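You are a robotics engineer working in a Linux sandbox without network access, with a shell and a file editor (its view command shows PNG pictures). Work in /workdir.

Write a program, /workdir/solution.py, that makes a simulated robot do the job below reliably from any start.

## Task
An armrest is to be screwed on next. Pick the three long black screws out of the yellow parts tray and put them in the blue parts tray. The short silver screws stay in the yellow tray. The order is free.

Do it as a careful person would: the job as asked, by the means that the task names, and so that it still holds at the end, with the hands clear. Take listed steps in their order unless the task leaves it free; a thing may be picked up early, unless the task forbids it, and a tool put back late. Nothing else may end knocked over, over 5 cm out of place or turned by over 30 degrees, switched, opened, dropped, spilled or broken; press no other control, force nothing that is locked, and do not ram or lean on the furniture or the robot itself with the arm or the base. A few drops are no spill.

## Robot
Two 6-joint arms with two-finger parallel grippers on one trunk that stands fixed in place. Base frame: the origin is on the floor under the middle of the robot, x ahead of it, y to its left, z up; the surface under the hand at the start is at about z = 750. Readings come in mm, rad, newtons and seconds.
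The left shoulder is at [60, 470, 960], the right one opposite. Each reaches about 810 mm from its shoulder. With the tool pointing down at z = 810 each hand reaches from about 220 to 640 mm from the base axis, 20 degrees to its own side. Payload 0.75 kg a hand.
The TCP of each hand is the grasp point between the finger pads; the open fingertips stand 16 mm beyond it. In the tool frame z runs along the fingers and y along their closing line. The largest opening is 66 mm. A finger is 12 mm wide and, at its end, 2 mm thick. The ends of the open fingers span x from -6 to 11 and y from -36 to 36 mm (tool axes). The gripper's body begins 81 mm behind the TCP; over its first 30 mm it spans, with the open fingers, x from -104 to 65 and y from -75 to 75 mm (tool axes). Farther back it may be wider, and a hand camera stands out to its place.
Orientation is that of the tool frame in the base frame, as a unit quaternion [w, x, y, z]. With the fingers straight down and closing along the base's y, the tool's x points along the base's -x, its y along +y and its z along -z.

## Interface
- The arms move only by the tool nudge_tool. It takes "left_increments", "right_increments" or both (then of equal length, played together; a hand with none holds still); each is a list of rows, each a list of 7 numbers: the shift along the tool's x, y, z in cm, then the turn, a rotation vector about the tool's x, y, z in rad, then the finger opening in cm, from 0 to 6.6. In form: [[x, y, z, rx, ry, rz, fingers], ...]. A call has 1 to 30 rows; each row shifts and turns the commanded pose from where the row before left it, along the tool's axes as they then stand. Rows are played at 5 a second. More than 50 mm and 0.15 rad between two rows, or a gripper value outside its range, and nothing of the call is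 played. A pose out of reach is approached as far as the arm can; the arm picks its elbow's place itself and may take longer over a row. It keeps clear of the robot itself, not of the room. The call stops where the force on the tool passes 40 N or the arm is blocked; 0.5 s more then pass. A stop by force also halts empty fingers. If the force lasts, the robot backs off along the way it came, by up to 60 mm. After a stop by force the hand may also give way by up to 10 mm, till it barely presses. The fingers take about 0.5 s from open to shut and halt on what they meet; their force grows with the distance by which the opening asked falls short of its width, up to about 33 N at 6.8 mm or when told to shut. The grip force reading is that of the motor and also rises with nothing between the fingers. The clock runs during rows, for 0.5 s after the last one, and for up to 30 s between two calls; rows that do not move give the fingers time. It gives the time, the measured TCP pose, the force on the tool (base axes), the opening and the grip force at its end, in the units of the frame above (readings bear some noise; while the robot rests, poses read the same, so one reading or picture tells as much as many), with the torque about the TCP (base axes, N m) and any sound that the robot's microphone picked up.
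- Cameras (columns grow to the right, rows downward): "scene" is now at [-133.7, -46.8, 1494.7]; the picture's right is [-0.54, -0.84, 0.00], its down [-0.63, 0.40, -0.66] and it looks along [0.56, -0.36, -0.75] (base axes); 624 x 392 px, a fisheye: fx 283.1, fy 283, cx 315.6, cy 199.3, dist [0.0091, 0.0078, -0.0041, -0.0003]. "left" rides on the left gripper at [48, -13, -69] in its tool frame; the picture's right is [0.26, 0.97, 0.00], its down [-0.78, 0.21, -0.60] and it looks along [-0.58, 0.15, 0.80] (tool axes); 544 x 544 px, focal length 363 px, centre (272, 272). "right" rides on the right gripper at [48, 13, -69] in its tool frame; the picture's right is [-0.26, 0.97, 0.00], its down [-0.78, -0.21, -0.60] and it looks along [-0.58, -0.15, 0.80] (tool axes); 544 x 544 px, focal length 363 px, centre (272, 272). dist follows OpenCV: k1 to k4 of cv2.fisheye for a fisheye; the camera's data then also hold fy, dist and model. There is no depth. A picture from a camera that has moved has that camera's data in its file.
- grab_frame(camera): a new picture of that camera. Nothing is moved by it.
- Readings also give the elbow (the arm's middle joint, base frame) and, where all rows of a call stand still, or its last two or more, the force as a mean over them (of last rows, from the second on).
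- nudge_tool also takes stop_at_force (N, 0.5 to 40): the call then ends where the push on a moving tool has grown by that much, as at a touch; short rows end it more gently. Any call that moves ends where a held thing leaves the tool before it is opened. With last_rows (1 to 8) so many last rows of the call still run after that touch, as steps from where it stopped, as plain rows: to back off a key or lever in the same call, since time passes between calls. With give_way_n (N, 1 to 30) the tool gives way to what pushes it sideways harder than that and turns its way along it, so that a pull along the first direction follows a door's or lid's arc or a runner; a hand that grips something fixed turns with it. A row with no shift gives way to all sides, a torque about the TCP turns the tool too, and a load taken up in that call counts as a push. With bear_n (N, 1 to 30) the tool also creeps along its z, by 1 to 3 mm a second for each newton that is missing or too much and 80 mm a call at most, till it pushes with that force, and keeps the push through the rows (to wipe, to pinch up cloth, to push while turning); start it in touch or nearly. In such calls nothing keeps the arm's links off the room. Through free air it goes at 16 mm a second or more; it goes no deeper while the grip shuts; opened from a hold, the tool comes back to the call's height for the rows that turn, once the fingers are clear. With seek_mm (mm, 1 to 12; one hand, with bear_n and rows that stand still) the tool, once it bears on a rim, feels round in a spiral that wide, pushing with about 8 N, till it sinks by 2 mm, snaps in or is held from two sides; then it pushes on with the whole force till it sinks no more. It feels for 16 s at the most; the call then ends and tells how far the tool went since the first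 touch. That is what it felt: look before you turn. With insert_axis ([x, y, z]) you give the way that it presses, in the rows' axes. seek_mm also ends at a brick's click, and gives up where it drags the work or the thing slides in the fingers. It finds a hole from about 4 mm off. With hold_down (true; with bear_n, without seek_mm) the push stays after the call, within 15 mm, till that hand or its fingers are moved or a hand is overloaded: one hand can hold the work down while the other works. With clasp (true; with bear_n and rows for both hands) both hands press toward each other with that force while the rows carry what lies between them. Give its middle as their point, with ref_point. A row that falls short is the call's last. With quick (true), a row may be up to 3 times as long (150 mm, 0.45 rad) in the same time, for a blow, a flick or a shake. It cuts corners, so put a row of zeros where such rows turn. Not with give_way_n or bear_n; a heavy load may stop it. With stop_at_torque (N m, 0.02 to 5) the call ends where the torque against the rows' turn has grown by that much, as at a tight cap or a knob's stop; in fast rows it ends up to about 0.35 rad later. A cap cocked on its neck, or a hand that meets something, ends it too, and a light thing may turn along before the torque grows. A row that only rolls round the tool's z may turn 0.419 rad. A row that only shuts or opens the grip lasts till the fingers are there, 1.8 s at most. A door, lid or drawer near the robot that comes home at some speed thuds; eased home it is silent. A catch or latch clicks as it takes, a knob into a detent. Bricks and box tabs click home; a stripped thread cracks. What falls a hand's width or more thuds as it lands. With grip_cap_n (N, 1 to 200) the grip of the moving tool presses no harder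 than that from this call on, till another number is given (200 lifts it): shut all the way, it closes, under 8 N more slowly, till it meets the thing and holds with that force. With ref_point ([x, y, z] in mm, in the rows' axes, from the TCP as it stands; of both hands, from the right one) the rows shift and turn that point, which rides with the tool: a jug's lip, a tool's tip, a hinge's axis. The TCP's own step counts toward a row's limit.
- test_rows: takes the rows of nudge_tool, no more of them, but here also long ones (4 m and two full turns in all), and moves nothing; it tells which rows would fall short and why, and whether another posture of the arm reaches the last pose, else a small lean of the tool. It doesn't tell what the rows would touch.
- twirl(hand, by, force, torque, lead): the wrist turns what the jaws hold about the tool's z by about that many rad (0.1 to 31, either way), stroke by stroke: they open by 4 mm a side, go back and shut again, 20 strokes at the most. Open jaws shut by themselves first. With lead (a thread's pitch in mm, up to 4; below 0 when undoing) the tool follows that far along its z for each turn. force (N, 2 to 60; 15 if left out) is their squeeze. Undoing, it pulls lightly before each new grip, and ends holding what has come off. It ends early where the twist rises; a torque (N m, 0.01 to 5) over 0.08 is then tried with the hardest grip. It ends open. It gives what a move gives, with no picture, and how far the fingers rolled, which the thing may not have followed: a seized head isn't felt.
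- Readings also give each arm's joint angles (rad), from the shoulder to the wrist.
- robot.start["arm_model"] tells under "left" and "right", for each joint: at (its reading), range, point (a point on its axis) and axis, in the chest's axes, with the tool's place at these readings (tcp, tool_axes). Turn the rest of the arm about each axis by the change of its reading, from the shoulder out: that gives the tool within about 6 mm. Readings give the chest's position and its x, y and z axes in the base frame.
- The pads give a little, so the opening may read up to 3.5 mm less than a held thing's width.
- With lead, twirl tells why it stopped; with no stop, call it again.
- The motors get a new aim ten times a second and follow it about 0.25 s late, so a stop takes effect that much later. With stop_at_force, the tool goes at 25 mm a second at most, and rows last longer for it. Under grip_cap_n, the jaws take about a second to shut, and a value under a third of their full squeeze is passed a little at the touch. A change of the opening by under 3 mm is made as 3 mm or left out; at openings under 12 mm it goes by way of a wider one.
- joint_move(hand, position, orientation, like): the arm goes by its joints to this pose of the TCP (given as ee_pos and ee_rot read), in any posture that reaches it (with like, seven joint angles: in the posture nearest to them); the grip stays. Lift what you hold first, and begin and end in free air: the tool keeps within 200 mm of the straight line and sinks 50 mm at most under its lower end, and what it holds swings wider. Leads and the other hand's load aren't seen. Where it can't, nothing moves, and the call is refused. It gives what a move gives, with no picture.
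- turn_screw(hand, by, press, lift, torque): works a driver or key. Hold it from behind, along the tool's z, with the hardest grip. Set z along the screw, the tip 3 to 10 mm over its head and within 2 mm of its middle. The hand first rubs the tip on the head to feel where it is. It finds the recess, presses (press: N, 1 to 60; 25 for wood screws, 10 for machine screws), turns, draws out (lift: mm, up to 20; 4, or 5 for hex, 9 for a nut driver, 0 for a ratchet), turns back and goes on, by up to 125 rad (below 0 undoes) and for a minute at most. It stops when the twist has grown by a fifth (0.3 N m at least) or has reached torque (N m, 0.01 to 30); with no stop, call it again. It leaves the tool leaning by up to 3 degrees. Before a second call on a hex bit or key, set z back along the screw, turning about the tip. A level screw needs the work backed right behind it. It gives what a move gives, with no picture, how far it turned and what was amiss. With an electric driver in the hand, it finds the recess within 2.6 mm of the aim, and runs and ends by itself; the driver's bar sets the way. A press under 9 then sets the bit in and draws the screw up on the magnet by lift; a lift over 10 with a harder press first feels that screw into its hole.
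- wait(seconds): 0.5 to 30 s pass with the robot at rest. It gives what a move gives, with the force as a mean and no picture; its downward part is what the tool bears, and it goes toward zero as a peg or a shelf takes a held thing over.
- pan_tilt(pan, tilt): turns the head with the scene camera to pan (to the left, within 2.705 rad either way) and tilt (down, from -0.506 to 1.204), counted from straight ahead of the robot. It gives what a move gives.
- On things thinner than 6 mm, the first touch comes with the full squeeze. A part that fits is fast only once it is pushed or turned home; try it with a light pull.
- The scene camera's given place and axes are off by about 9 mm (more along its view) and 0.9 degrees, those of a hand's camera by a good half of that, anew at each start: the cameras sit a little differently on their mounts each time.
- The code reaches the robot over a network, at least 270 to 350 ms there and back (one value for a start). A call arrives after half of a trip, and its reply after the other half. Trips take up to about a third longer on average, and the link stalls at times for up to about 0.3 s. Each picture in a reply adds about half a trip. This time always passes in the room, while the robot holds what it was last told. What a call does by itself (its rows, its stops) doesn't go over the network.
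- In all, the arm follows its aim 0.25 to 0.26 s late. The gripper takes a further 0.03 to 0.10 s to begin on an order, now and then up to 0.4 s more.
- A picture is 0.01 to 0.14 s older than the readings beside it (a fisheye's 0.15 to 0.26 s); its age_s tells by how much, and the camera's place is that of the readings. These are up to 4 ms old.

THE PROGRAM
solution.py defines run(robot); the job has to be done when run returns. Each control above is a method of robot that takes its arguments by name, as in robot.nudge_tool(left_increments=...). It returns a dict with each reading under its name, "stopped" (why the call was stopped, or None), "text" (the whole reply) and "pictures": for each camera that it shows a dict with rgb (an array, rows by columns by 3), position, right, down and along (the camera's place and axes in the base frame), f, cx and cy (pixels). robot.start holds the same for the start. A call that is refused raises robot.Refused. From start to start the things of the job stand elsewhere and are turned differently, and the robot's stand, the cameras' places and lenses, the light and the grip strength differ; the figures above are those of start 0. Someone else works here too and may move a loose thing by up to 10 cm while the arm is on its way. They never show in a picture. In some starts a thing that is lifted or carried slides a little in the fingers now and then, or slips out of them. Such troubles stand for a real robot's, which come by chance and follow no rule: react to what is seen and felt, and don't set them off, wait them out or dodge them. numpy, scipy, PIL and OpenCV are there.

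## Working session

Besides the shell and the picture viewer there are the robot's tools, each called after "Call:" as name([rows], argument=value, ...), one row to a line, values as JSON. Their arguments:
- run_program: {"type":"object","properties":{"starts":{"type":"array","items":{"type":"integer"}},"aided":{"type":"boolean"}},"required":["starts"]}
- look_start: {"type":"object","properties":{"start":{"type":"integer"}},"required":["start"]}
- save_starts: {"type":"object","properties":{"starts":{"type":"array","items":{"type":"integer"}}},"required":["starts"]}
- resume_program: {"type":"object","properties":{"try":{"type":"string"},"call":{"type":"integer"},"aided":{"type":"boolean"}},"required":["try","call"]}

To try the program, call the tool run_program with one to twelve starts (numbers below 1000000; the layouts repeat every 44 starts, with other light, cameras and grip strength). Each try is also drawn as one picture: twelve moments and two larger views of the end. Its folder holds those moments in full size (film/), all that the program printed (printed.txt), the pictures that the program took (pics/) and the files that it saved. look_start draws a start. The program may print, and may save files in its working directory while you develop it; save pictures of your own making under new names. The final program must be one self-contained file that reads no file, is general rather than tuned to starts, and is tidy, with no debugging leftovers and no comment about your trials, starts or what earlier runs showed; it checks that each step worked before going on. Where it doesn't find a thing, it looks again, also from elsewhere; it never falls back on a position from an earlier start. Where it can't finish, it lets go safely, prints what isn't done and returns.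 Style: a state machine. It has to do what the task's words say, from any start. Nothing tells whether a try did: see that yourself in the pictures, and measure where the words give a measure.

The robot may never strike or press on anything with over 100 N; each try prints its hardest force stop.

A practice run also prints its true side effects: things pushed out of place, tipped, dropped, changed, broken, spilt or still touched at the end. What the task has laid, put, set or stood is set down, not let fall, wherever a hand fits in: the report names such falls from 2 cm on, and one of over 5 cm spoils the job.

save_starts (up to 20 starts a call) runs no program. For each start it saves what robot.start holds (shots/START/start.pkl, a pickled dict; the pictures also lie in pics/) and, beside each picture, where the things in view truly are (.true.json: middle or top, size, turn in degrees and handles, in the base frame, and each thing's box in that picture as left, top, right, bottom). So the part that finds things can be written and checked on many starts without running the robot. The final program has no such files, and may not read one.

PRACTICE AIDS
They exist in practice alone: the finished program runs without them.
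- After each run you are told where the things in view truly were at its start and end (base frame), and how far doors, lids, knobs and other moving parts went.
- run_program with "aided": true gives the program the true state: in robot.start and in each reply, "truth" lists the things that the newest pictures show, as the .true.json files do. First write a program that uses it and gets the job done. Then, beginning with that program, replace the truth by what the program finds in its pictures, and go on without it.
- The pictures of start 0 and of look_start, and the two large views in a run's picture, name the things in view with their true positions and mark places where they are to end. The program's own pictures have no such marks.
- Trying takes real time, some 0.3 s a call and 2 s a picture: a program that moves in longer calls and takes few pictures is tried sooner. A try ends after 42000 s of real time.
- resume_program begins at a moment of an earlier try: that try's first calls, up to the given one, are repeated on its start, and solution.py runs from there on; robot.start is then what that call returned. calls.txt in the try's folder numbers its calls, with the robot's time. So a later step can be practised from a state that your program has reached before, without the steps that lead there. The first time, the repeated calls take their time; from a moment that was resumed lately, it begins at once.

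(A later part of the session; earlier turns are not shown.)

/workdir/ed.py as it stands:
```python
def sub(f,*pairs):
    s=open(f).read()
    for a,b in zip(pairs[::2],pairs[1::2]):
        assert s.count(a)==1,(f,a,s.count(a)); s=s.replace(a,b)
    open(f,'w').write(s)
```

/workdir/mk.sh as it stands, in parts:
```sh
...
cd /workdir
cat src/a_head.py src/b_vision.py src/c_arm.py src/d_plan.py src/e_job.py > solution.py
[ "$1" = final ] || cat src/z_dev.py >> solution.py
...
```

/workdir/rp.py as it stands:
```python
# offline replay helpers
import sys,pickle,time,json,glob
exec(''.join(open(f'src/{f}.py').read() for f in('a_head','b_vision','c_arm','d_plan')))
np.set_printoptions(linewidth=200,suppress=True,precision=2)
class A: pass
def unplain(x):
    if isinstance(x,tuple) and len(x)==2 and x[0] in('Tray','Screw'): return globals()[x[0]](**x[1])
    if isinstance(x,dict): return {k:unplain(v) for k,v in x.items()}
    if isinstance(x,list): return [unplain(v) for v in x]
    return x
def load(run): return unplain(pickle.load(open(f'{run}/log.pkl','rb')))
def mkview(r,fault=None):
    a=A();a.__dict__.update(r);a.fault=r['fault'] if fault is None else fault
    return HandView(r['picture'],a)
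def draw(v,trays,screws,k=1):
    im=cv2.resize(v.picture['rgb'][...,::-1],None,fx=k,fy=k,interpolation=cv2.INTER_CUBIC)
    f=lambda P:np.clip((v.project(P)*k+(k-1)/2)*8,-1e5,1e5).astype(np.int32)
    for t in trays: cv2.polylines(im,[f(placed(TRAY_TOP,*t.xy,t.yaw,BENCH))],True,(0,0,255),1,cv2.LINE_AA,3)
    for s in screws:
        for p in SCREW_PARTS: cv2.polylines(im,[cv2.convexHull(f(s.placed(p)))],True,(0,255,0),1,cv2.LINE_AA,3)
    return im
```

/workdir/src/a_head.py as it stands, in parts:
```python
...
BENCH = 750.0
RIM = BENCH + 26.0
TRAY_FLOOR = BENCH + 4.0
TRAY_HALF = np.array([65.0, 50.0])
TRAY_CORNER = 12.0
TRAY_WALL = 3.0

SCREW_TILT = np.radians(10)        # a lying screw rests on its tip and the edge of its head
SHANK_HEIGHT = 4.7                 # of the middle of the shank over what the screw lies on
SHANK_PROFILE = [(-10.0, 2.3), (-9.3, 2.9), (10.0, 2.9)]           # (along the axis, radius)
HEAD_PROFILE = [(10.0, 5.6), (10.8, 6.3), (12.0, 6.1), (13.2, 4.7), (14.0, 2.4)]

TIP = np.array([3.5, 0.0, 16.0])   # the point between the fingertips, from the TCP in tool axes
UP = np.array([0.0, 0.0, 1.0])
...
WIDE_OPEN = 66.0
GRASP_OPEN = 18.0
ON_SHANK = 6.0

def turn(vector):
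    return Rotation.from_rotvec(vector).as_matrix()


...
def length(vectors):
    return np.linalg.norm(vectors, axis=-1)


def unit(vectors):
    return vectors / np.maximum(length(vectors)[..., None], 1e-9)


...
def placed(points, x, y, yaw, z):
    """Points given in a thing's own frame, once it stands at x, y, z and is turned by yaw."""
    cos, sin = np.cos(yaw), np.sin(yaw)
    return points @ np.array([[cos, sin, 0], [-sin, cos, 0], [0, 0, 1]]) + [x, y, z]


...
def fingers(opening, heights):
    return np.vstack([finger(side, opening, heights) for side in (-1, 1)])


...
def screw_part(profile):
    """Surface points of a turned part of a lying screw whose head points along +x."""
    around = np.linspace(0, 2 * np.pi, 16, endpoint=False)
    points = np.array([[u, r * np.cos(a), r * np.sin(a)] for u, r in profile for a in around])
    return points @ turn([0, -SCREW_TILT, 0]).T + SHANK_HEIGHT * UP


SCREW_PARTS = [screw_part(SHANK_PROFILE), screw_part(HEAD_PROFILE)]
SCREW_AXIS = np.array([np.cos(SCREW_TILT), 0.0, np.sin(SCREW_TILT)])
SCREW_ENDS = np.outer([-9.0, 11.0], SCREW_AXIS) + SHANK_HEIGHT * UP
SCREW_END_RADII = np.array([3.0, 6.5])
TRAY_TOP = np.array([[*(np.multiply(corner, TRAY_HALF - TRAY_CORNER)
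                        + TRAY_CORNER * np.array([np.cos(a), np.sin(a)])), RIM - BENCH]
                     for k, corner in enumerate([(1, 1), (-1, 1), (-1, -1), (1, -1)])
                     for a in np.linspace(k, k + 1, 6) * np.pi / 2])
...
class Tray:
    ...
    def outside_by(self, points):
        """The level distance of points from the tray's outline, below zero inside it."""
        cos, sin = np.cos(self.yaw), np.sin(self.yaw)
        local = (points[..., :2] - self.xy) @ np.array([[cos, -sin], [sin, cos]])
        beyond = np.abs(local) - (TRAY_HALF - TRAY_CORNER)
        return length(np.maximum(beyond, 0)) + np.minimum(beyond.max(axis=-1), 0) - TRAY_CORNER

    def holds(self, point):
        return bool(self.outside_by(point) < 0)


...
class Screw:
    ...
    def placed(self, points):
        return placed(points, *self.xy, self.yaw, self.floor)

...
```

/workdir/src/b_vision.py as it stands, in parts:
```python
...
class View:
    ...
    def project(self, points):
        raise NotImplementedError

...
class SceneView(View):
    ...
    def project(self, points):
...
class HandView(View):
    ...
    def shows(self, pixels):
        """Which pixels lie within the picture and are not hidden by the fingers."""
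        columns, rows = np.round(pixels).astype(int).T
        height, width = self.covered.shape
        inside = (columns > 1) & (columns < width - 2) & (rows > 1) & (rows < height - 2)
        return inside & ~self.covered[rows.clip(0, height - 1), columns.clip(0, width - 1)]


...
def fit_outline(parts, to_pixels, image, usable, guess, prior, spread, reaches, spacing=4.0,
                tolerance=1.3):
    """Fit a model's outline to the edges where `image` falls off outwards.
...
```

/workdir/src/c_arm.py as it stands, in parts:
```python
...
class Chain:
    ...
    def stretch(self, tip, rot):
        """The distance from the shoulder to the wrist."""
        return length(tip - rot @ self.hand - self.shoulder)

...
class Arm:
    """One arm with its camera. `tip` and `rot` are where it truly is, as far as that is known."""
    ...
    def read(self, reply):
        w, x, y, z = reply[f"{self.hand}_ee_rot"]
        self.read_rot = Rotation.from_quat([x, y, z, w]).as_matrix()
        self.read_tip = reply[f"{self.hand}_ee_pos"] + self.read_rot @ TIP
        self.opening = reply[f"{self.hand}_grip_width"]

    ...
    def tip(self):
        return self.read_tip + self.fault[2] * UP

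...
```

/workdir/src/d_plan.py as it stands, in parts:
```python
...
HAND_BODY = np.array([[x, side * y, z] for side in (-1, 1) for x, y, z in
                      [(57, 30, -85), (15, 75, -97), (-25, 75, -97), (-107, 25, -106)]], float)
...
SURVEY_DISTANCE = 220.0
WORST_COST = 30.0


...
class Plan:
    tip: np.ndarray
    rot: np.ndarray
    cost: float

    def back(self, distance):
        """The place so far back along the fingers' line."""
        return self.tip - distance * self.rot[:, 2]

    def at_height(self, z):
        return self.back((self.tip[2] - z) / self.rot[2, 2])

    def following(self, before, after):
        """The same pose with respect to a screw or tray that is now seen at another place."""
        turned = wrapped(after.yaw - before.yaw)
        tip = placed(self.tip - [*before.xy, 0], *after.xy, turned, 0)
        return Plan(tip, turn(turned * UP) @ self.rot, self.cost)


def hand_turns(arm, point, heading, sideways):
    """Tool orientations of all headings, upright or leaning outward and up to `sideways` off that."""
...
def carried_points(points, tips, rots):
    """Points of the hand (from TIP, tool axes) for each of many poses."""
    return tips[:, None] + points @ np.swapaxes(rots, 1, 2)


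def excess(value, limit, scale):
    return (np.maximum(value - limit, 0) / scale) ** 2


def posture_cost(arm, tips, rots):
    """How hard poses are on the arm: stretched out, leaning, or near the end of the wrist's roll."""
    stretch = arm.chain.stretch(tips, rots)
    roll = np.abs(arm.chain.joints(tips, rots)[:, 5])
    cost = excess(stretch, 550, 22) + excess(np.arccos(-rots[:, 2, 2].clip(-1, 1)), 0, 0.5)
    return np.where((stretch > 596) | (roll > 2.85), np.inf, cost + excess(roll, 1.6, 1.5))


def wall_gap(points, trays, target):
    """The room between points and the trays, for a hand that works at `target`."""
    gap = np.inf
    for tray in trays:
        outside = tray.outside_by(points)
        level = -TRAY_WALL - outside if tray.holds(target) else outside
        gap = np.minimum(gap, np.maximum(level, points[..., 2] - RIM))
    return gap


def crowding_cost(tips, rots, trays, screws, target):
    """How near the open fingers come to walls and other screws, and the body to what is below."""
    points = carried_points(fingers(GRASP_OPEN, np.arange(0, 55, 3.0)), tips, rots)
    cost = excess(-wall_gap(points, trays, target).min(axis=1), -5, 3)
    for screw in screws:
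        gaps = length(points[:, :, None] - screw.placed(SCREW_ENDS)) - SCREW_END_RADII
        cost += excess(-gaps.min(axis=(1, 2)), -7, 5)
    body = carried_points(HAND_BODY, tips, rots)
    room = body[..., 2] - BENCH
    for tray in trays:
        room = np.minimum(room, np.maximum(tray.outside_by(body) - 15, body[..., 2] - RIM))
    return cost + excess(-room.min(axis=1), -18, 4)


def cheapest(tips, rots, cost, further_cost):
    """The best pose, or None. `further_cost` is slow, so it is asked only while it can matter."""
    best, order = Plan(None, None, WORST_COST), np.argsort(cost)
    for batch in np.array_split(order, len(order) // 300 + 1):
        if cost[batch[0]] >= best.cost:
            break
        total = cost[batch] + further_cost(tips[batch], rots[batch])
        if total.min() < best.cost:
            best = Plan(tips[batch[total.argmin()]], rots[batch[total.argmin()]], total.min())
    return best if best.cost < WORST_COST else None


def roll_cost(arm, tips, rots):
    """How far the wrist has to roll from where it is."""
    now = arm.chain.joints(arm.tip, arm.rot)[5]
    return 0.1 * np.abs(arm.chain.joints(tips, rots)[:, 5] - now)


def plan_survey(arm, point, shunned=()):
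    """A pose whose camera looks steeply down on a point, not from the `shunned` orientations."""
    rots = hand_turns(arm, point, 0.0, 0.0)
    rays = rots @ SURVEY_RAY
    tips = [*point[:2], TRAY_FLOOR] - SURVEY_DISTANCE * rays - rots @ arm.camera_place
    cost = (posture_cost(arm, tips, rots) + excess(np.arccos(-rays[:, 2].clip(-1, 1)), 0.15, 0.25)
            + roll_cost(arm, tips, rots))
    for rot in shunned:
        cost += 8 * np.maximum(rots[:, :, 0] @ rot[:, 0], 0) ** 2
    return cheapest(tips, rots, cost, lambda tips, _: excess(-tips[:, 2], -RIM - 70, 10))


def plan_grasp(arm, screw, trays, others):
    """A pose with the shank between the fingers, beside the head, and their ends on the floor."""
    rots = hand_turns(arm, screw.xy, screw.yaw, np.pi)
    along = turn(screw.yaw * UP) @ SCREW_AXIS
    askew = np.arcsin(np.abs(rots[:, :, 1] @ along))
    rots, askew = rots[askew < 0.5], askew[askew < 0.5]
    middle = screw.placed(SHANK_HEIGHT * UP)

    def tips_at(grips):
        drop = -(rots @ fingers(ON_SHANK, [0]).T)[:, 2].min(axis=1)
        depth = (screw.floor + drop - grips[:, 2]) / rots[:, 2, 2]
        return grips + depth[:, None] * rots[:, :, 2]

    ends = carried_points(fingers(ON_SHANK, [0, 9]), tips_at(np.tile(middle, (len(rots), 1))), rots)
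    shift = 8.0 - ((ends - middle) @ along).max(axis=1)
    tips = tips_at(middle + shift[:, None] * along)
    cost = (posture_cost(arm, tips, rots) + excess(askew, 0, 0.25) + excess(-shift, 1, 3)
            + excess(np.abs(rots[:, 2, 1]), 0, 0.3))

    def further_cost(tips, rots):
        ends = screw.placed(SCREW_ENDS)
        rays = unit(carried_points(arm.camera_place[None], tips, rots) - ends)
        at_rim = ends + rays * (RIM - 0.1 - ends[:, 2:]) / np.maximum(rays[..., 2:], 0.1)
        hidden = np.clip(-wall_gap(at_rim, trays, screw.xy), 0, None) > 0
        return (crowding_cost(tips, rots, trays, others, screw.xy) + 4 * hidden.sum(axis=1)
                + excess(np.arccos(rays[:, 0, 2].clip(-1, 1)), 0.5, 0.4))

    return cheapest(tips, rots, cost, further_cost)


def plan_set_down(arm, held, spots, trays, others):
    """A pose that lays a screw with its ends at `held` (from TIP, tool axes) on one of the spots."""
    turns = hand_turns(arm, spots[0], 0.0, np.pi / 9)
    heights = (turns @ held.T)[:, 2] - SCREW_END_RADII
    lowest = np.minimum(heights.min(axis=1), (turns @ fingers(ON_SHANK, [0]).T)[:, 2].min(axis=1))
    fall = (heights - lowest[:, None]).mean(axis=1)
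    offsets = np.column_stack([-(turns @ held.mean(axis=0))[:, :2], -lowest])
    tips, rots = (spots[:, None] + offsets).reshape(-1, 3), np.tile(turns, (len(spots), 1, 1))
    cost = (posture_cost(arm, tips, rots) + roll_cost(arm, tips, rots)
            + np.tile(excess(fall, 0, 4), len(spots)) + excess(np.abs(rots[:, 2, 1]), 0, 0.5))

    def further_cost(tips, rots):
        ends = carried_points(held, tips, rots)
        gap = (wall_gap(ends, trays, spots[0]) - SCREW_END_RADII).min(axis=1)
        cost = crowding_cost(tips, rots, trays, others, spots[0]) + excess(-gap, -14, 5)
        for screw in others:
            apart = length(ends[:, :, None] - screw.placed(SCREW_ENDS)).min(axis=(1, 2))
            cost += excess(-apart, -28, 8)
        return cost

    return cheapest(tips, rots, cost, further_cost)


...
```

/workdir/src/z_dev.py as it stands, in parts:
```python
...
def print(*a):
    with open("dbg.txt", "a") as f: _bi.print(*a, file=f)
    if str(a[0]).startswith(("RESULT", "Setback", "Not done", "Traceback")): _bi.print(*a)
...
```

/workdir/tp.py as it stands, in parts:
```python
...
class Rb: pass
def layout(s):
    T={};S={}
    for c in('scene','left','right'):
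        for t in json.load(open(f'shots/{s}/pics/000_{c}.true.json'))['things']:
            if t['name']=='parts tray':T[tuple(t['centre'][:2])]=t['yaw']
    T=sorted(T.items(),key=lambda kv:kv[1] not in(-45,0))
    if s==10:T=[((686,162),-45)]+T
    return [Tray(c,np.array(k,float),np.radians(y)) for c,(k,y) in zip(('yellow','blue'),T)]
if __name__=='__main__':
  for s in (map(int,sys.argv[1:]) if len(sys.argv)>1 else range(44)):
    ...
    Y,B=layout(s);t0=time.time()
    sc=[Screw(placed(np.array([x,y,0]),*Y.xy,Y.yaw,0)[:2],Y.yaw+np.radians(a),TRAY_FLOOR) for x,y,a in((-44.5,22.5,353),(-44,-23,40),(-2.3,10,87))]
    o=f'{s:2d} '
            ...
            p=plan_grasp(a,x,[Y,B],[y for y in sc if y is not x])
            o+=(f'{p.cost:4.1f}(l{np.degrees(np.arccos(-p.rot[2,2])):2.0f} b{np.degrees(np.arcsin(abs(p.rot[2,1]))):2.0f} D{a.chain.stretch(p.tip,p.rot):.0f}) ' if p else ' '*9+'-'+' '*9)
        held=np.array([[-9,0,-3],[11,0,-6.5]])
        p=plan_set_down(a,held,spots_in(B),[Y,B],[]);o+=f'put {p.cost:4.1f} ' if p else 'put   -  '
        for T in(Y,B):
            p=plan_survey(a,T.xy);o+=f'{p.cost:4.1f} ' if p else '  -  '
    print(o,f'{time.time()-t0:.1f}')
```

```bash
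cd /workdir && cp -r src src_v1 && python - <<'EOF'
from ed import sub
sub('src/a_head.py',
'TRAY_WALL = 3.0\n','TRAY_WALL = (6.2, 3.5)             # how far inside the outline the wall ends, at the floor and the rim\n',
'''SHANK_PROFILE = [(-10.0, 2.3), (-9.3, 2.9), (10.0, 2.9)]           # (along the axis, radius)
''','''SHANK_PROFILE = [(-10.0, 2.3), (-9.3, 2.9), (10.0, 2.9)]           # (along the axis, radius)
''',
'GRASP_OPEN = 18.0\n','RELEASE_OPEN = 18.0\n')
s=open('src/d_plan.py').read()
a=s.index('def wall_gap'); b=s.index('def cheapest')
s=s[:a]+'''def wall_gap(points, trays, target):
    """The room between points and the walls of the trays, for a hand that works at `target`."""
    gap, above = np.inf, points[..., 2] - RIM
    for tray in trays:
        level = tray.outside_by(points)
        if tray.holds(target):
            level = -level - np.interp(points[..., 2], (TRAY_FLOOR, RIM), TRAY_WALL)
        gap = np.minimum(gap, np.where(above > 0, np.hypot(np.maximum(level, 0), above), level))
    return gap


def crowding_cost(tips, rots, opening, trays, screws, target):
    """How near the open fingers come to walls and other screws, and the body to what is below."""
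    roots = [np.linspace(root, np.roll(root, 2, axis=0), 4, endpoint=False).reshape(-1, 3)
             for root in (finger_root(side, opening) for side in (-1, 1))]
    points = np.vstack([fingers(opening, [0, *np.arange(12, 52, 1.5)]), *roots])
    gap = wall_gap(carried_points(points, tips, rots), trays, target).min(axis=1)
    cost = np.where(gap > -0.5, excess(-gap, -6, 2.5), np.inf)
    ends = carried_points(fingers(opening, (0, 6, 12)), tips, rots)
    for screw in screws:
        gaps = length(ends[:, :, None] - screw.placed(SCREW_ENDS)) - SCREW_END_RADII
        cost += excess(-gaps.min(axis=(1, 2)), -7, 4)
    body = carried_points(HAND_BODY, tips, rots)
    room = body[..., 2] - BENCH
    for tray in trays:
        room = np.minimum(room, np.maximum(tray.outside_by(body) - 15, body[..., 2] - RIM))
    return cost + excess(-room.min(axis=1), -18, 4)


'''+s[b:]
a=s.index('def cheapest'); b=s.index('def roll_cost')
s=s[:a]+'''def cheapest(tips, rots, opening, cost, further_cost, best=None):
    """The best pose, or None. `further_cost` is slow, so it is asked only while it can matter."""
    order = np.argsort(cost)
    for batch in np.array_split(order, len(order) // 300 + 1):
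        limit = best.cost if best else WORST_COST
        if cost[batch[0]] >= limit:
            break
        total = cost[batch] + further_cost(tips[batch], rots[batch], opening)
        if total.min() < limit:
            best = Plan(tips[batch[total.argmin()]], rots[batch[total.argmin()]], opening, total.min())
    return best


'''+s[b:]
a=s.index('def plan_grasp'); b=s.index('def plan_set_down')
s=s[:a]+'''def grounded(tips, rots, opening, floor):
    """Poses moved along the fingers' line until the lower finger's end is on the floor."""
    lowest = carried_points(fingers(opening, [0]), tips, rots)[..., 2].min(axis=1)
    return tips + ((floor - lowest) / rots[:, 2, 2])[:, None] * rots[:, :, 2]


def beside_pads(points):
    """How far points (from TIP, tool axes) lie outside the width of the fingers."""
    x, back = points[..., 0], -points[..., 2]
    return np.maximum(x - 5.0 - 0.2 * back, -4.9 - 0.36 * back - x)


def plan_grasp(arm, screw, trays, others, shunned=()):
    """A pose with the shank or the head between the open fingers and their ends on the floor."""
    turns = hand_turns(arm, screw.xy, screw.yaw, np.pi)
    along = turn(screw.yaw * UP) @ SCREW_AXIS
    turns = turns[np.abs(turns[:, :, 1] @ along) < 0.65]
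    grips = screw.placed(SHANK_HEIGHT * UP + np.outer(GRIP_PLACES, SCREW_AXIS))
    tips, rots = np.repeat(grips, len(turns), axis=0), np.tile(turns, (len(grips), 1, 1))
    tips = grounded(tips, rots, ON_SHANK, screw.floor)

    surface = (screw.placed(SCREW_SURFACE) - tips[:, None]) @ rots
    between = beside_pads(surface) < 2.5
    low = np.where(between, surface[..., 1], np.inf).min(axis=1)
    high = np.where(between, surface[..., 1], -np.inf).max(axis=1)
    tips = grounded(tips + (low + high)[:, None] / 2 * rots[:, :, 1], rots, ON_SHANK, screw.floor)
    head = ((screw.placed(SCREW_ENDS[1:]) - tips[:, None]) @ rots)[:, 0]
    cost = (posture_cost(arm, tips, rots) + excess(np.abs(rots[:, :, 1] @ along), 0, 0.3)
            + excess(np.abs(rots[:, 2, 1]), 0, 0.3) + excess(-np.abs(beside_pads(head)), -3.5, 2)
            + 0.5 * (beside_pads(head) < 0) + excess(np.abs(head[:, 0]), 11, 4))
    for rot in shunned:
        cost += 4 * np.exp(np.einsum("nij,ij->n", rots, rot) * 6 - 18)

    def further_cost(tips, rots, opening):
        ends = screw.placed(SCREW_ENDS)
        rays = unit(carried_points(arm.camera_place[None], tips, rots) - ends)
        at_rim = ends + rays * (RIM - 0.1 - ends[:, 2:]) / np.maximum(rays[..., 2:], 0.1)
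        hidden = wall_gap(at_rim, trays, screw.xy) < 0
        resting = grounded(tips, rots, opening, screw.floor)
        return (crowding_cost(resting, rots, opening, trays, others, screw.xy)
                + 3 * hidden.sum(axis=1) + excess(np.arccos(rays[:, 0, 2].clip(-1, 1)), 0.5, 0.4))

    best = None
    for opening in GRASP_OPENINGS:
        room = (opening - high + low) / 2
        tightness = np.where(room > 0.8, excess(-room, -5, 1.5) + 0.1 * room, np.inf)
        best = cheapest(tips, rots, opening, cost + tightness, further_cost, best)
    return best


'''+s[b:]
open('src/d_plan.py','w').write(s)
sub('src/d_plan.py',
'    rot: np.ndarray\n    cost: float','    rot: np.ndarray\n    opening: float\n    cost: float',
'return Plan(tip, turn(turned * UP) @ self.rot, self.cost)','return replace(self, tip=tip, rot=turn(turned * UP) @ self.rot)',
'return cheapest(tips, rots, cost, lambda tips, _: excess(-tips[:, 2], -RIM - 70, 10))',
'return cheapest(tips, rots, WIDE_OPEN, cost, lambda tips, *_: excess(-tips[:, 2], -RIM - 70, 10))',
'''    def further_cost(tips, rots):
        ends = carried_points(held''','''    def further_cost(tips, rots, opening):
        ends = carried_points(held''',
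'cost = crowding_cost(tips, rots, trays, others, spots[0]) + excess(-gap, -14, 5)','cost = crowding_cost(tips, rots, opening, trays, others, spots[0]) + excess(-gap, -14, 5)',
'    return cheapest(tips, rots, cost, further_cost)\n\n\ndef spots_in','    return cheapest(tips, rots, RELEASE_OPEN, cost, further_cost)\n\n\ndef spots_in',
'WORST_COST = 30.0\n','''GRIP_PLACES = (-3.0, 0.0, 7.5, 10.5)      # along a screw's axis: two on the shank, two at the head
GRASP_OPENINGS = (13.0, 16.0, 19.0, 23.0)
WORST_COST = 30.0
''')
sub('src/a_head.py',
'SCREW_AXIS =','''SCREW_SURFACE = screw_part([(u, 2.9) for u in range(-10, 10, 2)] + HEAD_PROFILE)
SCREW_AXIS =''')
s=open('tp.py').read()
s=s.replace("((-44.5,22.5,353),(-44,-23,40),(-2.3,10,87))","((-42.5,21.6,353),(-42,-21.6,40),(-2,11.5,87))")
s=s.replace("""f'{p.cost:4.1f}(l{np.degrees(np.arccos(-p.rot[2,2])):2.0f} b{np.degrees(np.arcsin(abs(p.rot[2,1]))):2.0f} D{a.chain.stretch(p.tip,p.rot):.0f}) ' if p else ' '*9+'-'+' '*9""","""desc(a,p,x,[Y,B]) if p else '- '""")
s=s.replace("if __name__","""def desc(a,p,x,T):
    al=turn(x.yaw*UP)@SCREW_AXIS
    rest=grounded(p.tip[None],p.rot[None],p.opening,x.floor)
    g=wall_gap(carried_points(fingers(p.opening,np.arange(0,52,.5)),rest,p.rot[None]),T,x.xy).min()
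    return f'{p.cost:4.1f}(l{np.degrees(np.arccos(-p.rot[2,2])):.0f} b{np.degrees(np.arcsin(abs(p.rot[2,1]))):.0f} a{np.degrees(np.arcsin(abs(p.rot[:,1]@al))):.0f} s{(p.tip-[*x.xy,x.floor+4.7])@al:.0f} o{p.opening:.0f} g{g:.0f} D{a.chain.stretch(p.tip,p.rot):.0f}) '
if __name__""")
s=s.replace("""        for T in(Y,B):
            p=plan_survey(a,T.xy);o+=f'{p.cost:4.1f} ' if p else '  -  '
""","")
open('tp.py','w').write(s)
EOF
python tp.py 3 5 10 19 14 23 29
```

```text
 3 l:  4.4(l20 b7 a0 s11 o23 g3 D567)  5.1(l16 b3 a19 s11 o23 g4 D579)  4.3(l32 b22 a9 s0 o19 g6 D564) put 10.0 r: - - - put  0.0  2.0
 5 l: 19.8(l36 b5 a1 s12 o23 g-1 D589) 24.2(l36 b1 a39 s10 o23 g-0 D587) - put  1.9 r:  7.2(l36 b36 a3 s10 o23 g8 D568)  8.2(l20 b9 a19 s11 o19 g3 D587)  4.1(l36 b2 a19 s-2 o23 g6 D564) put  0.0  2.0
10 l:  5.8(l24 b8 a10 s11 o23 g5 D585)  9.8(l24 b3 a10 s12 o19 g1 D583)  6.2(l40 b28 a2 s0 o16 g6 D572) put  1.2 r: - - - put  0.5  1.7
19 l:  8.2(l32 b15 a20 s11 o23 g4 D587) 11.6(l24 b5 a29 s11 o23 g3 D586)  8.3(l32 b31 a5 s-0 o16 g7 D587) put  2.2 r:  7.2(l36 b34 a1 s-1 o23 g11 D577)  8.0(l24 b8 a29 s11 o23 g2 D573)  4.0(l32 b5 a10 s-3 o19 g15 D572) put  0.0  2.3
14 l:  4.8(l28 b16 a19 s11 o23 g7 D561)  4.7(l16 b4 a19 s11 o23 g4 D575)  4.1(l28 b21 a9 s0 o19 g10 D571) put  8.3 r: - - - put  0.0  1.9
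23 l:  5.1(l24 b7 a10 s11 o23 g5 D580)  8.8(l20 b2 a10 s11 o19 g2 D592)  6.0(l40 b29 a2 s0 o16 g6 D567) put  4.9 r: - - - put  0.0  1.8
29 l:  4.5(l20 b6 a0 s11 o23 g3 D563)  4.9(l16 b4 a19 s11 o23 g4 D576)  4.3(l28 b20 a9 s0 o19 g10 D573) put  4.2 r: - - - put  0.5  1.9
```

```bash
cd /workdir && cat > tp2.py <<'EOF'
exec(open('tp.py').read().split("if __name__")[0])
mode=sys.argv[1]
rng=np.random.default_rng(int(sys.argv[2]) if len(sys.argv)>2 else 0)
out=[]
for s in range(44):
    rb=Rb();rb.start=pickle.load(open(f'shots/{s}/start.pkl','rb'));arms=[Arm(rb,h) for h in('left','right')]
    Y,B=layout(s)
    if mode=='std':
        sc=[Screw(placed(np.array([x,y,0]),*Y.xy,Y.yaw,0)[:2],Y.yaw+np.radians(a),TRAY_FLOOR) for x,y,a in((-42.5,21.6,353),(-42,-21.6,40),(-2,11.5,87))]
        c=[min([p.cost for a in arms for p in [plan_grasp(a,x,[Y,B],[y for y in sc if y is not x])] if p]+[99]) for x in sc]
        out.append(f'{s}:'+'/'.join(f'{x:.0f}' for x in c))
    else:
        for k in range(3):
            while 1:
                l=rng.uniform(-1,1,2)*TRAY_HALF;ya=rng.uniform(0,6.28)
                x=Screw(placed(np.append(l,0),*Y.xy,Y.yaw,0)[:2],Y.yaw+ya,TRAY_FLOOR)
                g=wall_gap(x.placed(SCREW_SURFACE),[Y],Y.xy).min()
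                if 0<g and (mode=='any' or g<1):break
            c=min([p.cost for a in arms for p in [plan_grasp(a,x,[Y,B],[])] if p]+[99])
            out.append(c)
            if c>25: print(s,Y.xy,np.degrees(Y.yaw),l,np.degrees(ya).round(),f'{g:.1f} {c:.0f}')
print(' '.join(out) if mode=='std' else np.percentile(out,[10,25,50,75,90]))
EOF
(python tp2.py std > o1.txt &  python tp2.py any > o2.txt; wait); cat o1.txt o2.txt
```

```text
0:2/2/1 1:4/5/4 2:7/8/5 3:4/5/4 4:4/4/2 5:7/8/4 6:2/3/2 7:2/1/1 8:4/4/3 9:1/1/1 10:6/10/6 11:2/1/1 12:4/5/4 13:1/1/1 14:5/5/4 15:7/8/4 16:2/2/1 17:4/4/4 18:1/1/1 19:7/8/4 20:1/2/2 21:5/6/5 22:7/8/3 23:5/9/6 24:3/3/2 25:2/2/1 26:5/6/5 27:5/5/4 28:3/3/2 29:4/5/4 30:1/2/2 31:3/3/2 32:1/1/1 33:7/8/4 34:7/8/4 35:2/2/1 36:1/1/1 37:4/5/4 38:1/1/1 39:4/4/4 40:7/8/4 41:7/8/4 42:7/8/5 43:4/4/4
12 [601.  78.] -45.0 [-52.9   7.9] 71.0 0.3 99
17 [562.  39.] -45.0 [-48.4  22.6] 101.0 3.0 99
40 [600. -62.] -45.0 [-45.1 -27.4] 163.0 0.2 99
[1.2 2.2 4.  6.7 9.9]
```

```bash
cd /workdir && cat > tr.py <<'EOF'
exec(open('rp.py').read())
def variant(view,tray,spread3,kind):
    def to_pixels(parameters, points): return view.project(placed(points, *parameters[:3], BENCH), parameters[3:])
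    def usable(_, pixels): return view.shows(pixels)
    colour = view.colours[tray.colour]
    prior = np.array([*tray.xy, tray.yaw, *view.fault]); spread = np.array([20, 20, 0.15, *spread3])
    foot=TRAY_TOP*[(65-INSET)/65,(50-INSET)/50,0]+[0,0,FOOTZ]
    body=np.vstack([TRAY_TOP,foot])
    rough,_,_=fit_outline([TRAY_TOP if kind==0 else body],to_pixels,colour,usable,prior,prior,spread,(40,26,16,10),spacing=6.0)
    if kind==2: return fit_outline([body],to_pixels,colour+0.3*view.shades[tray.colour],usable,rough,prior,spread,(8,4,3),spacing=6.0)
    return fit_outline([TRAY_TOP],to_pixels,colour+0.7*view.shades[tray.colour],usable,rough,prior,spread,(8,4,3),spacing=6.0)
INSET=2.5;FOOTZ=1
for run in sys.argv[1:]:
    L=load(run);print(run)
    for i,r in enumerate(L['views']):
        if not r['subject'] or r['subject'] not in r['before'][0]: continue
        v=mkview(r,r['before'][1]);t=r['before'][0][r['subject']]
        vis=v.shows(v.project(placed(np.concatenate([np.linspace(a,b,int(length(b-a)/3)+1,endpoint=False) for a,b in zip(TRAY_TOP,np.roll(TRAY_TOP,-1,0))]),*r['trays'][r['subject']].xy,r['trays'][r['subject']].yaw,BENCH))).mean()
        if vis>.8: continue
        o=f"{i:2d} {r['state'][:4]} {r['subject'][0]} vis{vis:.2f} dz0 {v.fault[2]:4.1f}"
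        for k in(0,1,2):
            f,n,sh=variant(v,t,(.03,.03,4),k)
            o+=f" | {sh:.2f} {f[0]-t.xy[0]:4.1f} {f[1]-t.xy[1]:4.1f} {np.degrees(f[2]-t.yaw):4.1f} {f[5]:4.1f}"
        print(o)
EOF
python tr.py runs/008_start5 runs/008_start3 runs/008_start1
```

```text
runs/008_start5
 3 appr y vis0.50 dz0  1.2 | 1.00 -1.7  1.6  0.6  2.8 | 1.00 -1.7  1.6  0.6  2.8 | 0.80  0.3 -1.0  0.5  4.6
 4 appr y vis0.37 dz0  2.8 | 1.00 -0.2  0.7 -0.3  3.5 | 1.00 -0.2  0.7 -0.3  3.5 | 0.69 -0.7 -0.4 -1.3  4.7
 5 gras y vis0.37 dz0  3.5 | 0.60  0.1  0.9 -1.2  4.2 | 0.60  0.1  0.9 -1.2  4.2 | 0.64  0.1  0.8 -1.1  4.3
 6 carr b vis0.29 dz0  3.5 | 1.00 -4.8 -0.7 -2.7  2.4 | 1.00 -4.8 -0.7 -2.7  2.4 | 1.00 -4.9 -0.7 -2.7  2.4
 9 appr y vis0.53 dz0  0.9 | 1.00 -1.9  2.0  0.2  1.5 | 0.49  3.4 -2.4  1.6  1.8 | 0.69  1.0 -2.3  1.1  3.3
10 appr y vis0.41 dz0  1.5 | 0.81  1.9 -1.4 -0.1  2.1 | 0.47 10.7 -7.3  0.6  3.6 | 0.69  5.6 -8.9  1.1 -0.3
11 gras y vis0.36 dz0  2.1 | 0.90  1.5  2.1 -1.1  1.8 | 0.59 13.5 -2.3  2.1  4.1 | 0.80 11.1 -3.0 -1.2  4.5
12 carr b vis0.45 dz0  1.7 | 0.98  0.2 -0.5  0.4  0.9 | 0.98  0.2 -0.5  0.4  0.9 | 0.98  0.3 -0.6  0.4  1.2
15 appr y vis0.52 dz0  1.0 | 0.89 -3.5 -2.4  0.6 -2.5 | 0.42 14.2 -0.7 -0.7  3.4 | 0.81 13.4  1.0 -0.6  2.2
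16 appr y vis0.40 dz0 -2.1 | 0.61 -1.7  0.8  2.0 -5.3 | 0.68 17.5 -2.7  1.9  1.6 | 0.80 14.7 -3.3  0.4  1.7
17 gras y vis0.32 dz0 -2.1 | 0.64  2.3  0.9  0.7 -1.8 | 0.74  6.3  2.2 -1.7 -1.1 | 0.86  7.2  2.5 -0.6 -0.1
20 appr y vis0.20 dz0  0.5 | 0.98 -0.1 -1.6  0.5  0.8 | 0.98 -0.1 -1.6  0.5  0.8 | 0.98 -0.1 -1.6  0.5  0.7
21 appr y vis0.17 dz0  0.8 | 1.00  0.2 -0.3 -0.7  1.6 | 1.00  0.2 -0.3 -0.7  1.6 | 1.00  0.7 -0.3 -0.6  0.9
22 gras y vis0.16 dz0  1.6 | 0.93 -0.3  5.6 -0.1  1.5 | 0.93 -0.3  5.6 -0.1  1.5 | 0.98 -0.4  5.5 -0.3  1.5
23 coun b vis0.80 dz0  1.5 | 1.00  0.1  2.3 -0.1  1.7 | 1.00  0.1  2.3 -0.1  1.7 | 1.00  0.0  2.3 -0.1  1.7
25 appr y vis0.52 dz0  0.9 | 0.50 -4.5 -6.6 -0.0 -1.5 | 0.66  0.6  2.7  0.4  3.7 | 0.86  1.4  4.3  0.2  8.5
26 appr y vis0.31 dz0  0.9 | 0.48 -8.7 -12.7 -6.2 -2.2 | 0.63  0.3  2.7  0.1  5.1 | 0.78  0.5  2.6 -0.1  4.2
27 gras y vis0.26 dz0  0.9 | 0.66  1.1  3.7  0.2  5.9 | 0.59 -1.2  1.1  0.4  1.7 | 0.73  0.9  3.2 -0.0  5.5
28 carr b vis0.25 dz0  0.9 | 1.00 -1.5 -1.4  0.5  1.0 | 1.00 -1.5 -1.4  0.5  1.0 | 1.00 -1.6 -1.5  0.5  1.0
runs/008_start3
 2 appr y vis0.63 dz0 -1.4 | 1.00 -0.8  2.5 -0.7 -0.4 | 1.00 -0.8  2.5 -0.7 -0.4 | 0.99 -0.8  2.5 -0.7 -0.5
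 3 appr y vis0.52 dz0 -0.4 | 0.99  1.1 -0.2  0.2 -0.6 | 0.99  1.1 -0.2  0.2 -0.6 | 0.99  1.0 -0.1  0.1 -0.6
 4 gras y vis0.49 dz0 -0.6 | 1.00  4.8 -2.2 -0.4 -0.6 | 1.00  4.8 -2.2 -0.4 -0.6 | 0.99  4.7 -2.2 -0.4 -0.6
 5 carr b vis0.57 dz0 -0.6 | 0.96  1.3 -0.5  1.4 -1.7 | 0.74  5.1 -2.3  1.1 -1.3 | 0.79  7.0 -3.2  0.4 -0.7
 8 appr y vis0.35 dz0 -1.7 | 1.00 -0.5  0.8 -0.1 -2.8 | 1.00 -0.5  0.8 -0.1 -2.8 | 1.00 -0.5  0.7 -0.2 -3.1
 9 appr y vis0.17 dz0 -2.8 | 1.00  0.4  0.5 -0.1 -2.0 | 1.00  0.4  0.5 -0.1 -2.0 | 0.50  0.5  2.2  3.1  2.1
10 gras y vis0.12 dz0 -2.0 | 0.86  0.6 -0.1 -0.0 -2.0 | 0.86  0.6 -0.1 -0.0 -2.0 | 0.47  1.0 -1.6  3.5 -2.0
17 seek y vis0.68 dz0  1.2 | 0.29  2.6  7.5 -3.1  0.7 | 0.27  2.9  6.2 -3.1  0.1 | 0.35  2.9  6.1 -3.1 -0.1
21 appr y vis0.54 dz0 -2.2 | 0.99 -0.9 -1.0  0.3 -0.3 | 0.57  6.6 -7.3  2.1 -5.0 | 0.73  7.0 -10.1  0.8 -1.8
22 appr y vis0.41 dz0 -0.3 | 0.86 -0.7  2.5  0.4  4.8 | 0.79  3.3  0.1 -0.1 -2.7 | 0.89  4.2 -0.5 -0.2  0.4
23 gras y vis0.39 dz0  4.8 | 0.81  3.6 -1.0  0.2  8.0 | 0.68  6.5 -2.6 -0.2 -0.6 | 0.95  4.4 -3.2 -0.8 -2.5
27 appr y vis0.37 dz0 -2.4 | 1.00 -1.8 -2.3 -0.2  0.8 | 1.00 -1.8 -2.3 -0.2  0.8 | 0.93 -2.5 -1.9 -0.1  3.2
28 appr y vis0.29 dz0  0.8 | 0.99  2.8 -1.6  0.0  1.4 | 0.99  2.8 -1.6  0.0  1.4 | 0.91  2.3 -1.3  0.2  2.6
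29 gras y vis0.30 dz0  1.4 | 0.96 14.1 -3.7 -0.5  1.6 | 0.96 14.1 -3.7 -0.5  1.6 | 0.91 13.4 -3.6 -0.5  3.1
34 appr y vis0.36 dz0 -2.0 | 1.00 -1.6  0.1 -0.7  0.5 | 1.00 -1.6  0.1 -0.7  0.5 | 0.94 -2.0 -0.1 -0.7  2.9
35 appr y vis0.31 dz0  0.5 | 1.00  4.6 -2.8 -0.2  0.8 | 1.00  4.6 -2.8 -0.2  0.8 | 0.90  4.1 -2.7 -0.1  2.1
36 gras y vis0.32 dz0  0.8 | 0.46  6.7  5.8 -0.0  1.4 | 0.46  6.7  5.8 -0.0  1.4 | 0.46  6.5  5.3  0.0  3.1
43 appr y vis0.35 dz0 -2.3 | 0.88 -0.5  0.0 -0.0  3.2 | 0.86 -0.5  0.2 -0.1  3.7 | 0.87 -0.4  1.4 -0.2  7.1
44 appr y vis0.29 dz0  2.9 | 0.64  2.9 -7.4  0.2 -4.8 | 0.56  5.2  4.1  0.0 10.7 | 0.81  4.1  0.5 -2.0  8.3
45 gras y vis0.30 dz0 -5.1 | 0.49  5.1  8.5 -0.8  6.3 | 0.43  1.5  5.5  0.3  3.1 | 0.82  2.6  7.9 -2.2  8.5
46 carr b vis0.56 dz0 -5.1 | 0.49 16.3 -4.1  1.6  6.0 | 0.23 16.6 -1.6  1.5 -3.4 | 0.27  9.4  3.5  3.4 -7.0
47 carr b vis0.56 dz0 -5.1 | 0.53 15.4 -3.4  1.9  4.9 | 0.22  6.8  2.4  0.6 -10.7 | 0.30 11.9  1.4  2.4 -3.6
48 carr b vis0.63 dz0 -5.1 | 0.51 13.0 -0.7  1.9  3.4 | 0.48 17.2 -2.6  1.4  2.8 | 0.52 15.0 -2.3  1.4  1.3
49 carr b vis0.55 dz0 -5.1 | 0.44  8.6  0.1  1.1  1.3 | 0.29 12.9  1.7  2.1 -3.3 | 0.25 11.9  2.2  4.2 -4.9
50 carr b vis0.59 dz0 -5.1 | 0.53 13.8 -1.9  2.2  4.5 | 0.38 14.6 -3.0  1.1  3.3 | 0.39 17.5 -8.0 -6.7 10.0
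51 carr b vis0.61 dz0 -5.1 | 0.49 17.2 -3.1  2.4  6.6 | 0.38 17.8 -3.6  1.4  4.2 | 0.41 17.4 -4.7 -0.8  7.3
52 carr b vis0.57 dz0 -5.1 | 0.50 12.5 -1.1  2.3  2.9 | 0.45 12.2 -1.9  1.2  1.0 | 0.44 14.2 -6.7 -8.8  9.8
53 carr b vis0.55 dz0 -5.1 | 0.42  5.2  1.7 -0.7 -0.9 | 0.13  8.7  3.0  2.2 -10.0 | 0.31 11.0  2.7  5.0 -6.9
54 carr b vis0.59 dz0 -5.1 | 0.48 14.6 -1.5  2.6  4.2 | 0.43 13.7 -1.9  1.3  2.0 | 0.38 14.4 -5.8 -7.1  9.6
55 carr b vis0.61 dz0 -5.1 | 0.53 11.5 -0.8  1.8  2.4 | 0.41 15.6 -2.6  1.4  2.4 | 0.41 16.5 -4.1 -2.5  6.6
56 carr b vis0.57 dz0 -5.1 | 0.52  6.2  2.2  1.5 -1.6 | 0.45 14.6 -3.2  1.3  1.7 | 0.33 14.0 -6.9 -6.3  8.4
57 carr b vis0.59 dz0 -5.1 | 0.46 15.9 -2.8  2.2  5.3 | 0.39 16.7 -3.5  1.4  3.9 | 0.39 17.3 -7.6 -7.2 11.5
58 carr b vis0.60 dz0 -5.1 | 0.52 14.0 -1.5  2.6  4.2 | 0.43 18.5 -4.2  1.2  5.4 | 0.32 17.5 -7.3 -6.1  9.1
59 carr b vis0.60 dz0 -5.1 | 0.52  7.9  1.8  2.1 -1.1 | 0.42 18.5 -4.1  1.4  3.8 | 0.28 18.4 -6.0 -4.1  9.1
60 carr b vis0.61 dz0 -5.1 | 0.47 15.3 -2.4  1.9  5.4 | 0.39 18.5 -4.3  1.3  5.9 | 0.39 15.5 -2.7  1.6  2.7
61 carr b vis0.61 dz0 -5.1 | 0.46 14.6 -0.9  2.4  4.5 | 0.40 18.2 -3.2  1.3  4.9 | 0.33 17.6 -5.7 -5.4  8.3
62 carr b vis0.61 dz0 -5.1 | 0.51 12.8 -0.5  2.2  3.0 | 0.45 17.2 -2.3  1.5  2.9 | 0.48 14.2 -1.4  1.5  2.4
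63 carr b vis0.63 dz0 -5.1 | 0.44  7.3  2.6  2.1 -2.0 | 0.41  9.7 -1.1 -2.8 -4.9 | 0.44  9.3  0.4 -1.1 -1.3
64 carr b vis0.62 dz0 -5.1 | 0.47  6.7  2.8  2.4 -2.8 | 0.40  8.6 -0.6 -2.7 -5.4 | 0.33  7.8 -0.7 -4.3 -0.6
65 carr b vis0.62 dz0 -5.1 | 0.47 13.5 -0.8  2.2  4.4 | 0.46 14.3 -0.8  1.3  1.6 | 0.48 13.2 -1.1  1.4 -0.4
66 carr b vis0.62 dz0 -5.1 | 0.47  5.9  3.1  2.1 -3.0 | 0.46 19.5 -4.3  1.2  6.4 | 0.46 18.1 -3.9  1.6  4.1
67 carr b vis0.63 dz0 -5.1 | 0.41 21.4 -4.1  1.6  7.6 | 0.40 14.7 -0.8  1.4  1.8 | 0.49 10.6  0.1  1.2 -2.0
68 carr b vis0.57 dz0 -5.1 | 0.43  5.2  1.7  0.0 -3.2 | 0.45 15.0 -3.9  0.6  3.8 | 0.38 15.1 -8.6 -7.8 10.9
69 carr b vis0.61 dz0 -5.1 | 0.45 16.4 -2.3  2.5  6.2 | 0.46  6.2  0.9 -0.6 -6.7 | 0.37  9.2 -1.7 -4.7 -0.4
70 carr b vis0.60 dz0 -5.1 | 0.51  5.7  2.9  1.9 -2.7 | 0.33  6.5  1.9  1.0 -4.0 | 0.39  8.7 -2.9 -7.3  1.7
71 carr b vis0.60 dz0 -5.1 | 0.50  5.5  3.0  1.8 -2.9 | 0.37  5.5  2.4  0.8 -4.5 | 0.34  9.9 -3.5 -7.1  1.8
72 carr b vis0.60 dz0 -5.1 | 0.55  5.3  3.2  1.9 -2.9 | 0.38  6.5  1.8  0.8 -3.6 | 0.35 10.9 -4.0 -7.5  2.1
73 carr b vis0.60 dz0 -5.1 | 0.47  5.7  3.1  2.1 -2.9 | 0.39 10.7 -0.3  1.2 -0.7 | 0.35 12.6 -4.4 -6.5  4.9
74 carr b vis0.60 dz0 -5.1 | 0.56  6.2  2.8  2.1 -2.5 | 0.35  7.4  1.6  0.8 -3.4 | 0.36  9.4 -3.0 -6.9  2.1
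75 carr b vis0.62 dz0 -5.1 | 0.45  6.9  3.1  2.3 -2.1 | 0.39 11.9 -0.0  1.0  0.0 | 0.45  9.8  0.6  0.9 -3.4
76 carr b vis0.62 dz0 -5.1 | 0.41  7.5  2.7  2.1 -1.9 | 0.39 13.2 -0.6  1.2  0.9 | 0.44  9.6  0.4 -0.9 -0.9
77 carr b vis0.62 dz0 -5.1 | 0.38  9.0  1.4  1.1 -2.3 | 0.39  8.7  1.5  0.8 -2.3 | 0.43 10.9 -0.3 -1.2  0.2
78 carr b vis0.62 dz0 -5.1 | 0.51  7.9  2.3  2.1 -1.3 | 0.44 11.3 -1.4 -0.3 -2.3 | 0.41 14.2 -2.1 -1.1  4.3
79 carr b vis0.60 dz0 -5.1 | 0.39  8.3  1.4  0.8 -2.6 | 0.40  7.6  1.8  1.0 -3.1 | 0.42  8.9  0.4 -1.7 -0.7
80 carr b vis0.61 dz0 -5.1 | 0.48  6.9  2.7  2.2 -2.5 | 0.40  9.6  0.7  1.1 -2.0 | 0.46 10.5 -0.1 -0.6 -0.2
81 carr b vis0.20 dz0 -5.1 | 0.35 11.9 -0.3  1.1 -0.0 | 0.39  9.1  1.3  1.0 -2.1 | 0.41 10.3 -0.1 -1.2 -0.5
82 carr b vis0.61 dz0 -4.5 | 0.27 17.3 -6.9 -6.2 -3.7 | 0.30 10.6 -3.3 -2.3 -3.2 | 0.19  9.7 -5.4 -6.0 -1.0
83 carr b vis0.60 dz0 -4.5 | 0.20 18.6 -17.8 -24.3 -4.4 | 0.29  8.8 -11.1 -0.6 -1.6 | 0.11 11.0 -14.7 -8.7  1.6
84 carr b vis0.59 dz0 -4.5 | 0.20 13.5 -18.6 -19.6 -6.0 | 0.12  5.2  6.9  6.4 -3.4 | 0.15  8.9 -3.6 -1.8 -1.0
85 carr b vis0.62 dz0 -4.5 | 0.24 25.1 -14.7 -16.5 -5.9 | 0.10  3.7  3.3  1.7 -4.9 | 0.18  6.9 -11.2 -2.2  1.9
86 carr b vis0.61 dz0 -4.5 | 0.22 26.2 -10.5 -5.0 -3.0 | 0.12  1.9 -4.6  8.5 -2.8 | 0.17  3.1 -8.2  0.7 -0.9
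87 carr b vis0.61 dz0 -4.5 | 0.29 17.5 -14.1 -3.2 -5.6 | 0.08  3.5 -5.7 -3.3 -2.9 | 0.11  6.1 -12.2 -7.5 -2.4
88 carr b vis0.62 dz0 -4.5 | 0.27 17.6 -13.9 -5.4 -3.7 | 0.11  8.2  0.6  0.8 -2.5 | 0.19  4.6  0.3  0.4 -4.5
89 carr b vis0.62 dz0 -4.5 | 0.28 19.1 -16.7 -2.9 -3.5 | 0.12  5.3 -0.8 -0.9 -4.0 | 0.16  6.7 -13.0 -4.1  1.1
90 carr b vis0.59 dz0 -4.5 | 0.21 22.0 -6.3 -12.9 -3.8 | 0.19 10.9 -11.6  3.6  2.0 | 0.17  7.7 -18.9 -0.0  6.2
91 carr b vis0.61 dz0 -4.5 | 0.28 18.5 -13.9 -3.9 -4.4 | 0.11  7.7 -8.8 -8.9 -1.1 | 0.11  6.6 -9.7 -4.3 -0.4
92 carr b vis0.60 dz0 -4.5 | 0.28 17.9 -15.5 -4.1 -4.2 | 0.12  1.6 -0.4  3.6 -3.6 | 0.18  6.1 -11.8  0.3  2.8
93 carr b vis0.61 dz0 -4.5 | 0.26 19.5 -17.3 -4.6 -3.9 | 0.14  5.3 -18.5 -4.3  3.0 | 0.14  2.7 -25.9  0.5  3.0
94 carr b vis0.62 dz0 -4.5 | 0.27 19.7 -16.0 -1.2 -3.9 | 0.10  5.4 -7.8  1.8  0.4 | 0.20  6.2 -19.6  1.0  4.5
95 carr b vis0.62 dz0 -4.5 | 0.27 20.0 -17.6 -2.5 -3.1 | 0.17  3.2 -6.7  5.6 -0.3 | 0.17  7.3 -15.5  2.9  4.2
96 carr b vis0.59 dz0 -4.5 | 0.25 18.4  2.4 -6.8 -4.9 | 0.09 10.7 -14.3 -1.9  2.9 | 0.14  7.3 -10.1 -1.1  1.4
97 carr b vis0.61 dz0 -4.5 | 0.22 21.3 -23.4 -3.2 -4.1 | 0.12  3.6 -5.0  1.9 -2.9 | 0.19  1.1 -5.6  0.7 -4.6
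98 carr b vis0.63 dz0 -4.5 | 0.14 19.8  6.3  8.3 -3.7 | 0.14  1.2  1.4  2.4 -6.3 | 0.14  2.6  3.5  2.8 -4.8
99 carr b vis0.62 dz0 -4.5 | 0.23 21.3 -19.9 -4.4 -5.0 | 0.13  2.0 -2.3 -0.7 -4.6 | 0.15  1.8 -4.5  1.1 -3.9
100 carr b vis0.63 dz0 -4.5 | 0.23 23.2 -4.2 -7.0 -5.8 | 0.09  4.0  4.0  1.0 -5.6 | 0.18  1.2  1.6  0.8 -8.1
101 carr b vis0.62 dz0 -4.5 | 0.20 22.0 -15.4 -7.3 -6.0 | 0.11  8.4 -9.2 -3.9  0.1 | 0.11  8.0 -8.5 -8.9 -2.4
102 carr b vis0.62 dz0 -4.5 | 0.25 21.7 -20.0 -4.8 -4.1 | 0.14  2.0 -8.8  4.3 -1.5 | 0.17  5.7 -16.9 -0.4  2.6
103 carr b vis0.62 dz0 -4.5 | 0.22 21.5 -19.2 -3.1 -4.0 | 0.11  4.7 -12.6 -0.5  1.5 | 0.17  4.4 -15.5  1.4  2.3
104 carr b vis0.62 dz0 -4.5 | 0.24 20.1 -19.6 -2.3 -4.7 | 0.12  8.0 -6.7 -1.7 -1.0 | 0.13  6.2 -7.1 -3.9 -2.3
105 carr b vis0.62 dz0 -4.5 | 0.26 19.6 -13.9 -3.8 -6.5 | 0.13  6.7  1.5 -3.5 -4.9 | 0.18  7.2  0.9 -6.3 -4.8
106 carr b vis0.60 dz0 -4.5 | 0.28 18.0 -14.5 -3.8 -4.3 | 0.14  4.9 -7.1  1.2 -0.1 | 0.15  7.4 -20.9  1.1  6.3
107 carr b vis0.61 dz0 -4.5 | 0.22 19.5 -17.4 -2.3 -4.4 | 0.15  1.7 -9.9  4.0 -2.4 | 0.18  6.3 -15.6 -0.5  3.2
108 carr b vis0.61 dz0 -4.5 | 0.24 21.1 -20.4  0.1 -3.3 | 0.16  3.7 -12.4 -0.8 -0.3 | 0.17  6.5 -19.4  0.1  6.3
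109 carr b vis0.60 dz0 -4.5 | 0.28 15.8 -14.1 -4.9 -5.5 | 0.10  7.9 -12.0  6.0  2.6 | 0.18  8.4 -12.3  0.1  1.6
runs/008_start1
 3 appr y vis0.35 dz0 11.7 | 0.94 -5.0 -2.8 -0.8  6.8 | 0.72 -4.2 -0.4 -0.1  7.0 | 1.00 -3.7 -0.9 -0.2  6.9
 4 appr y vis0.11 dz0  6.8 | 0.45  4.0  0.8  2.3  7.2 | 0.88 -0.3  0.6 -0.2  6.3 | 1.00  1.4  0.3  1.5  6.6
 5 gras y vis0.06 dz0  6.8 | 0.88  3.1  3.1  0.2  5.8 | 0.88  3.2  3.0  0.6  5.8 | 1.00  3.4  3.6  2.5  6.1
 6 carr b vis0.37 dz0  6.8 | 0.93  5.0  3.5  0.5  7.3 | 0.49  8.2  2.1  0.9  6.6 | 0.82 13.0  6.2  0.8  7.2
 9 appr y vis0.50 dz0 11.6 | 0.90 -1.3 -4.3  0.1  8.5 | 0.79 -2.3 -5.4  1.0  6.4 | 0.76 -0.2 -8.7 -0.0  5.5
10 appr y vis0.38 dz0  8.5 | 0.95 -0.1  0.6  0.1  8.6 | 0.94  0.2  0.8  0.1  9.0 | 0.84  6.7  3.2  0.1 15.0
11 gras y vis0.34 dz0  8.6 | 0.93  5.4  6.9 -1.2  9.4 | 0.92  5.1  6.7 -1.2  9.1 | 0.82 10.3  6.4 -1.2 11.9
12 carr b vis0.18 dz0  9.3 | 0.40  5.7 -3.2  6.7  3.5 | 0.40  5.7 -3.2  6.7  3.5 | 0.39  5.6 -3.2  6.7  3.5
13 carr b vis0.15 dz0  9.3 | 0.75 -10.7 -8.1  4.1 -2.3 | 0.75 -10.7 -8.1  4.1 -2.3 | 0.68 -9.8 -7.7  4.2 -0.3
16 appr y vis0.47 dz0  9.0 | 0.86  3.8  5.6  0.2  8.3 | 0.46 12.9  2.1  2.2  8.0 | 0.84 12.9  5.9 -0.3  7.6
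17 appr y vis0.41 dz0  8.4 | 0.78 -1.7 -0.7  0.2  4.7 | 0.65 10.1 -3.1  1.8  6.5 | 0.86  7.7 -3.6  0.0  3.6
18 gras y vis0.37 dz0  4.8 | 0.67  2.0  0.5  0.2  7.2 | 0.59  2.0  0.7  1.3  6.0 | 0.91 -0.8  1.5 -1.0 -0.4
19 carr b vis0.34 dz0  7.2 | 0.95 -3.7 -2.0  0.2  3.8 | 0.95 -3.7 -2.0  0.2  3.8 | 0.97 -3.8 -1.9  0.2  3.7
```

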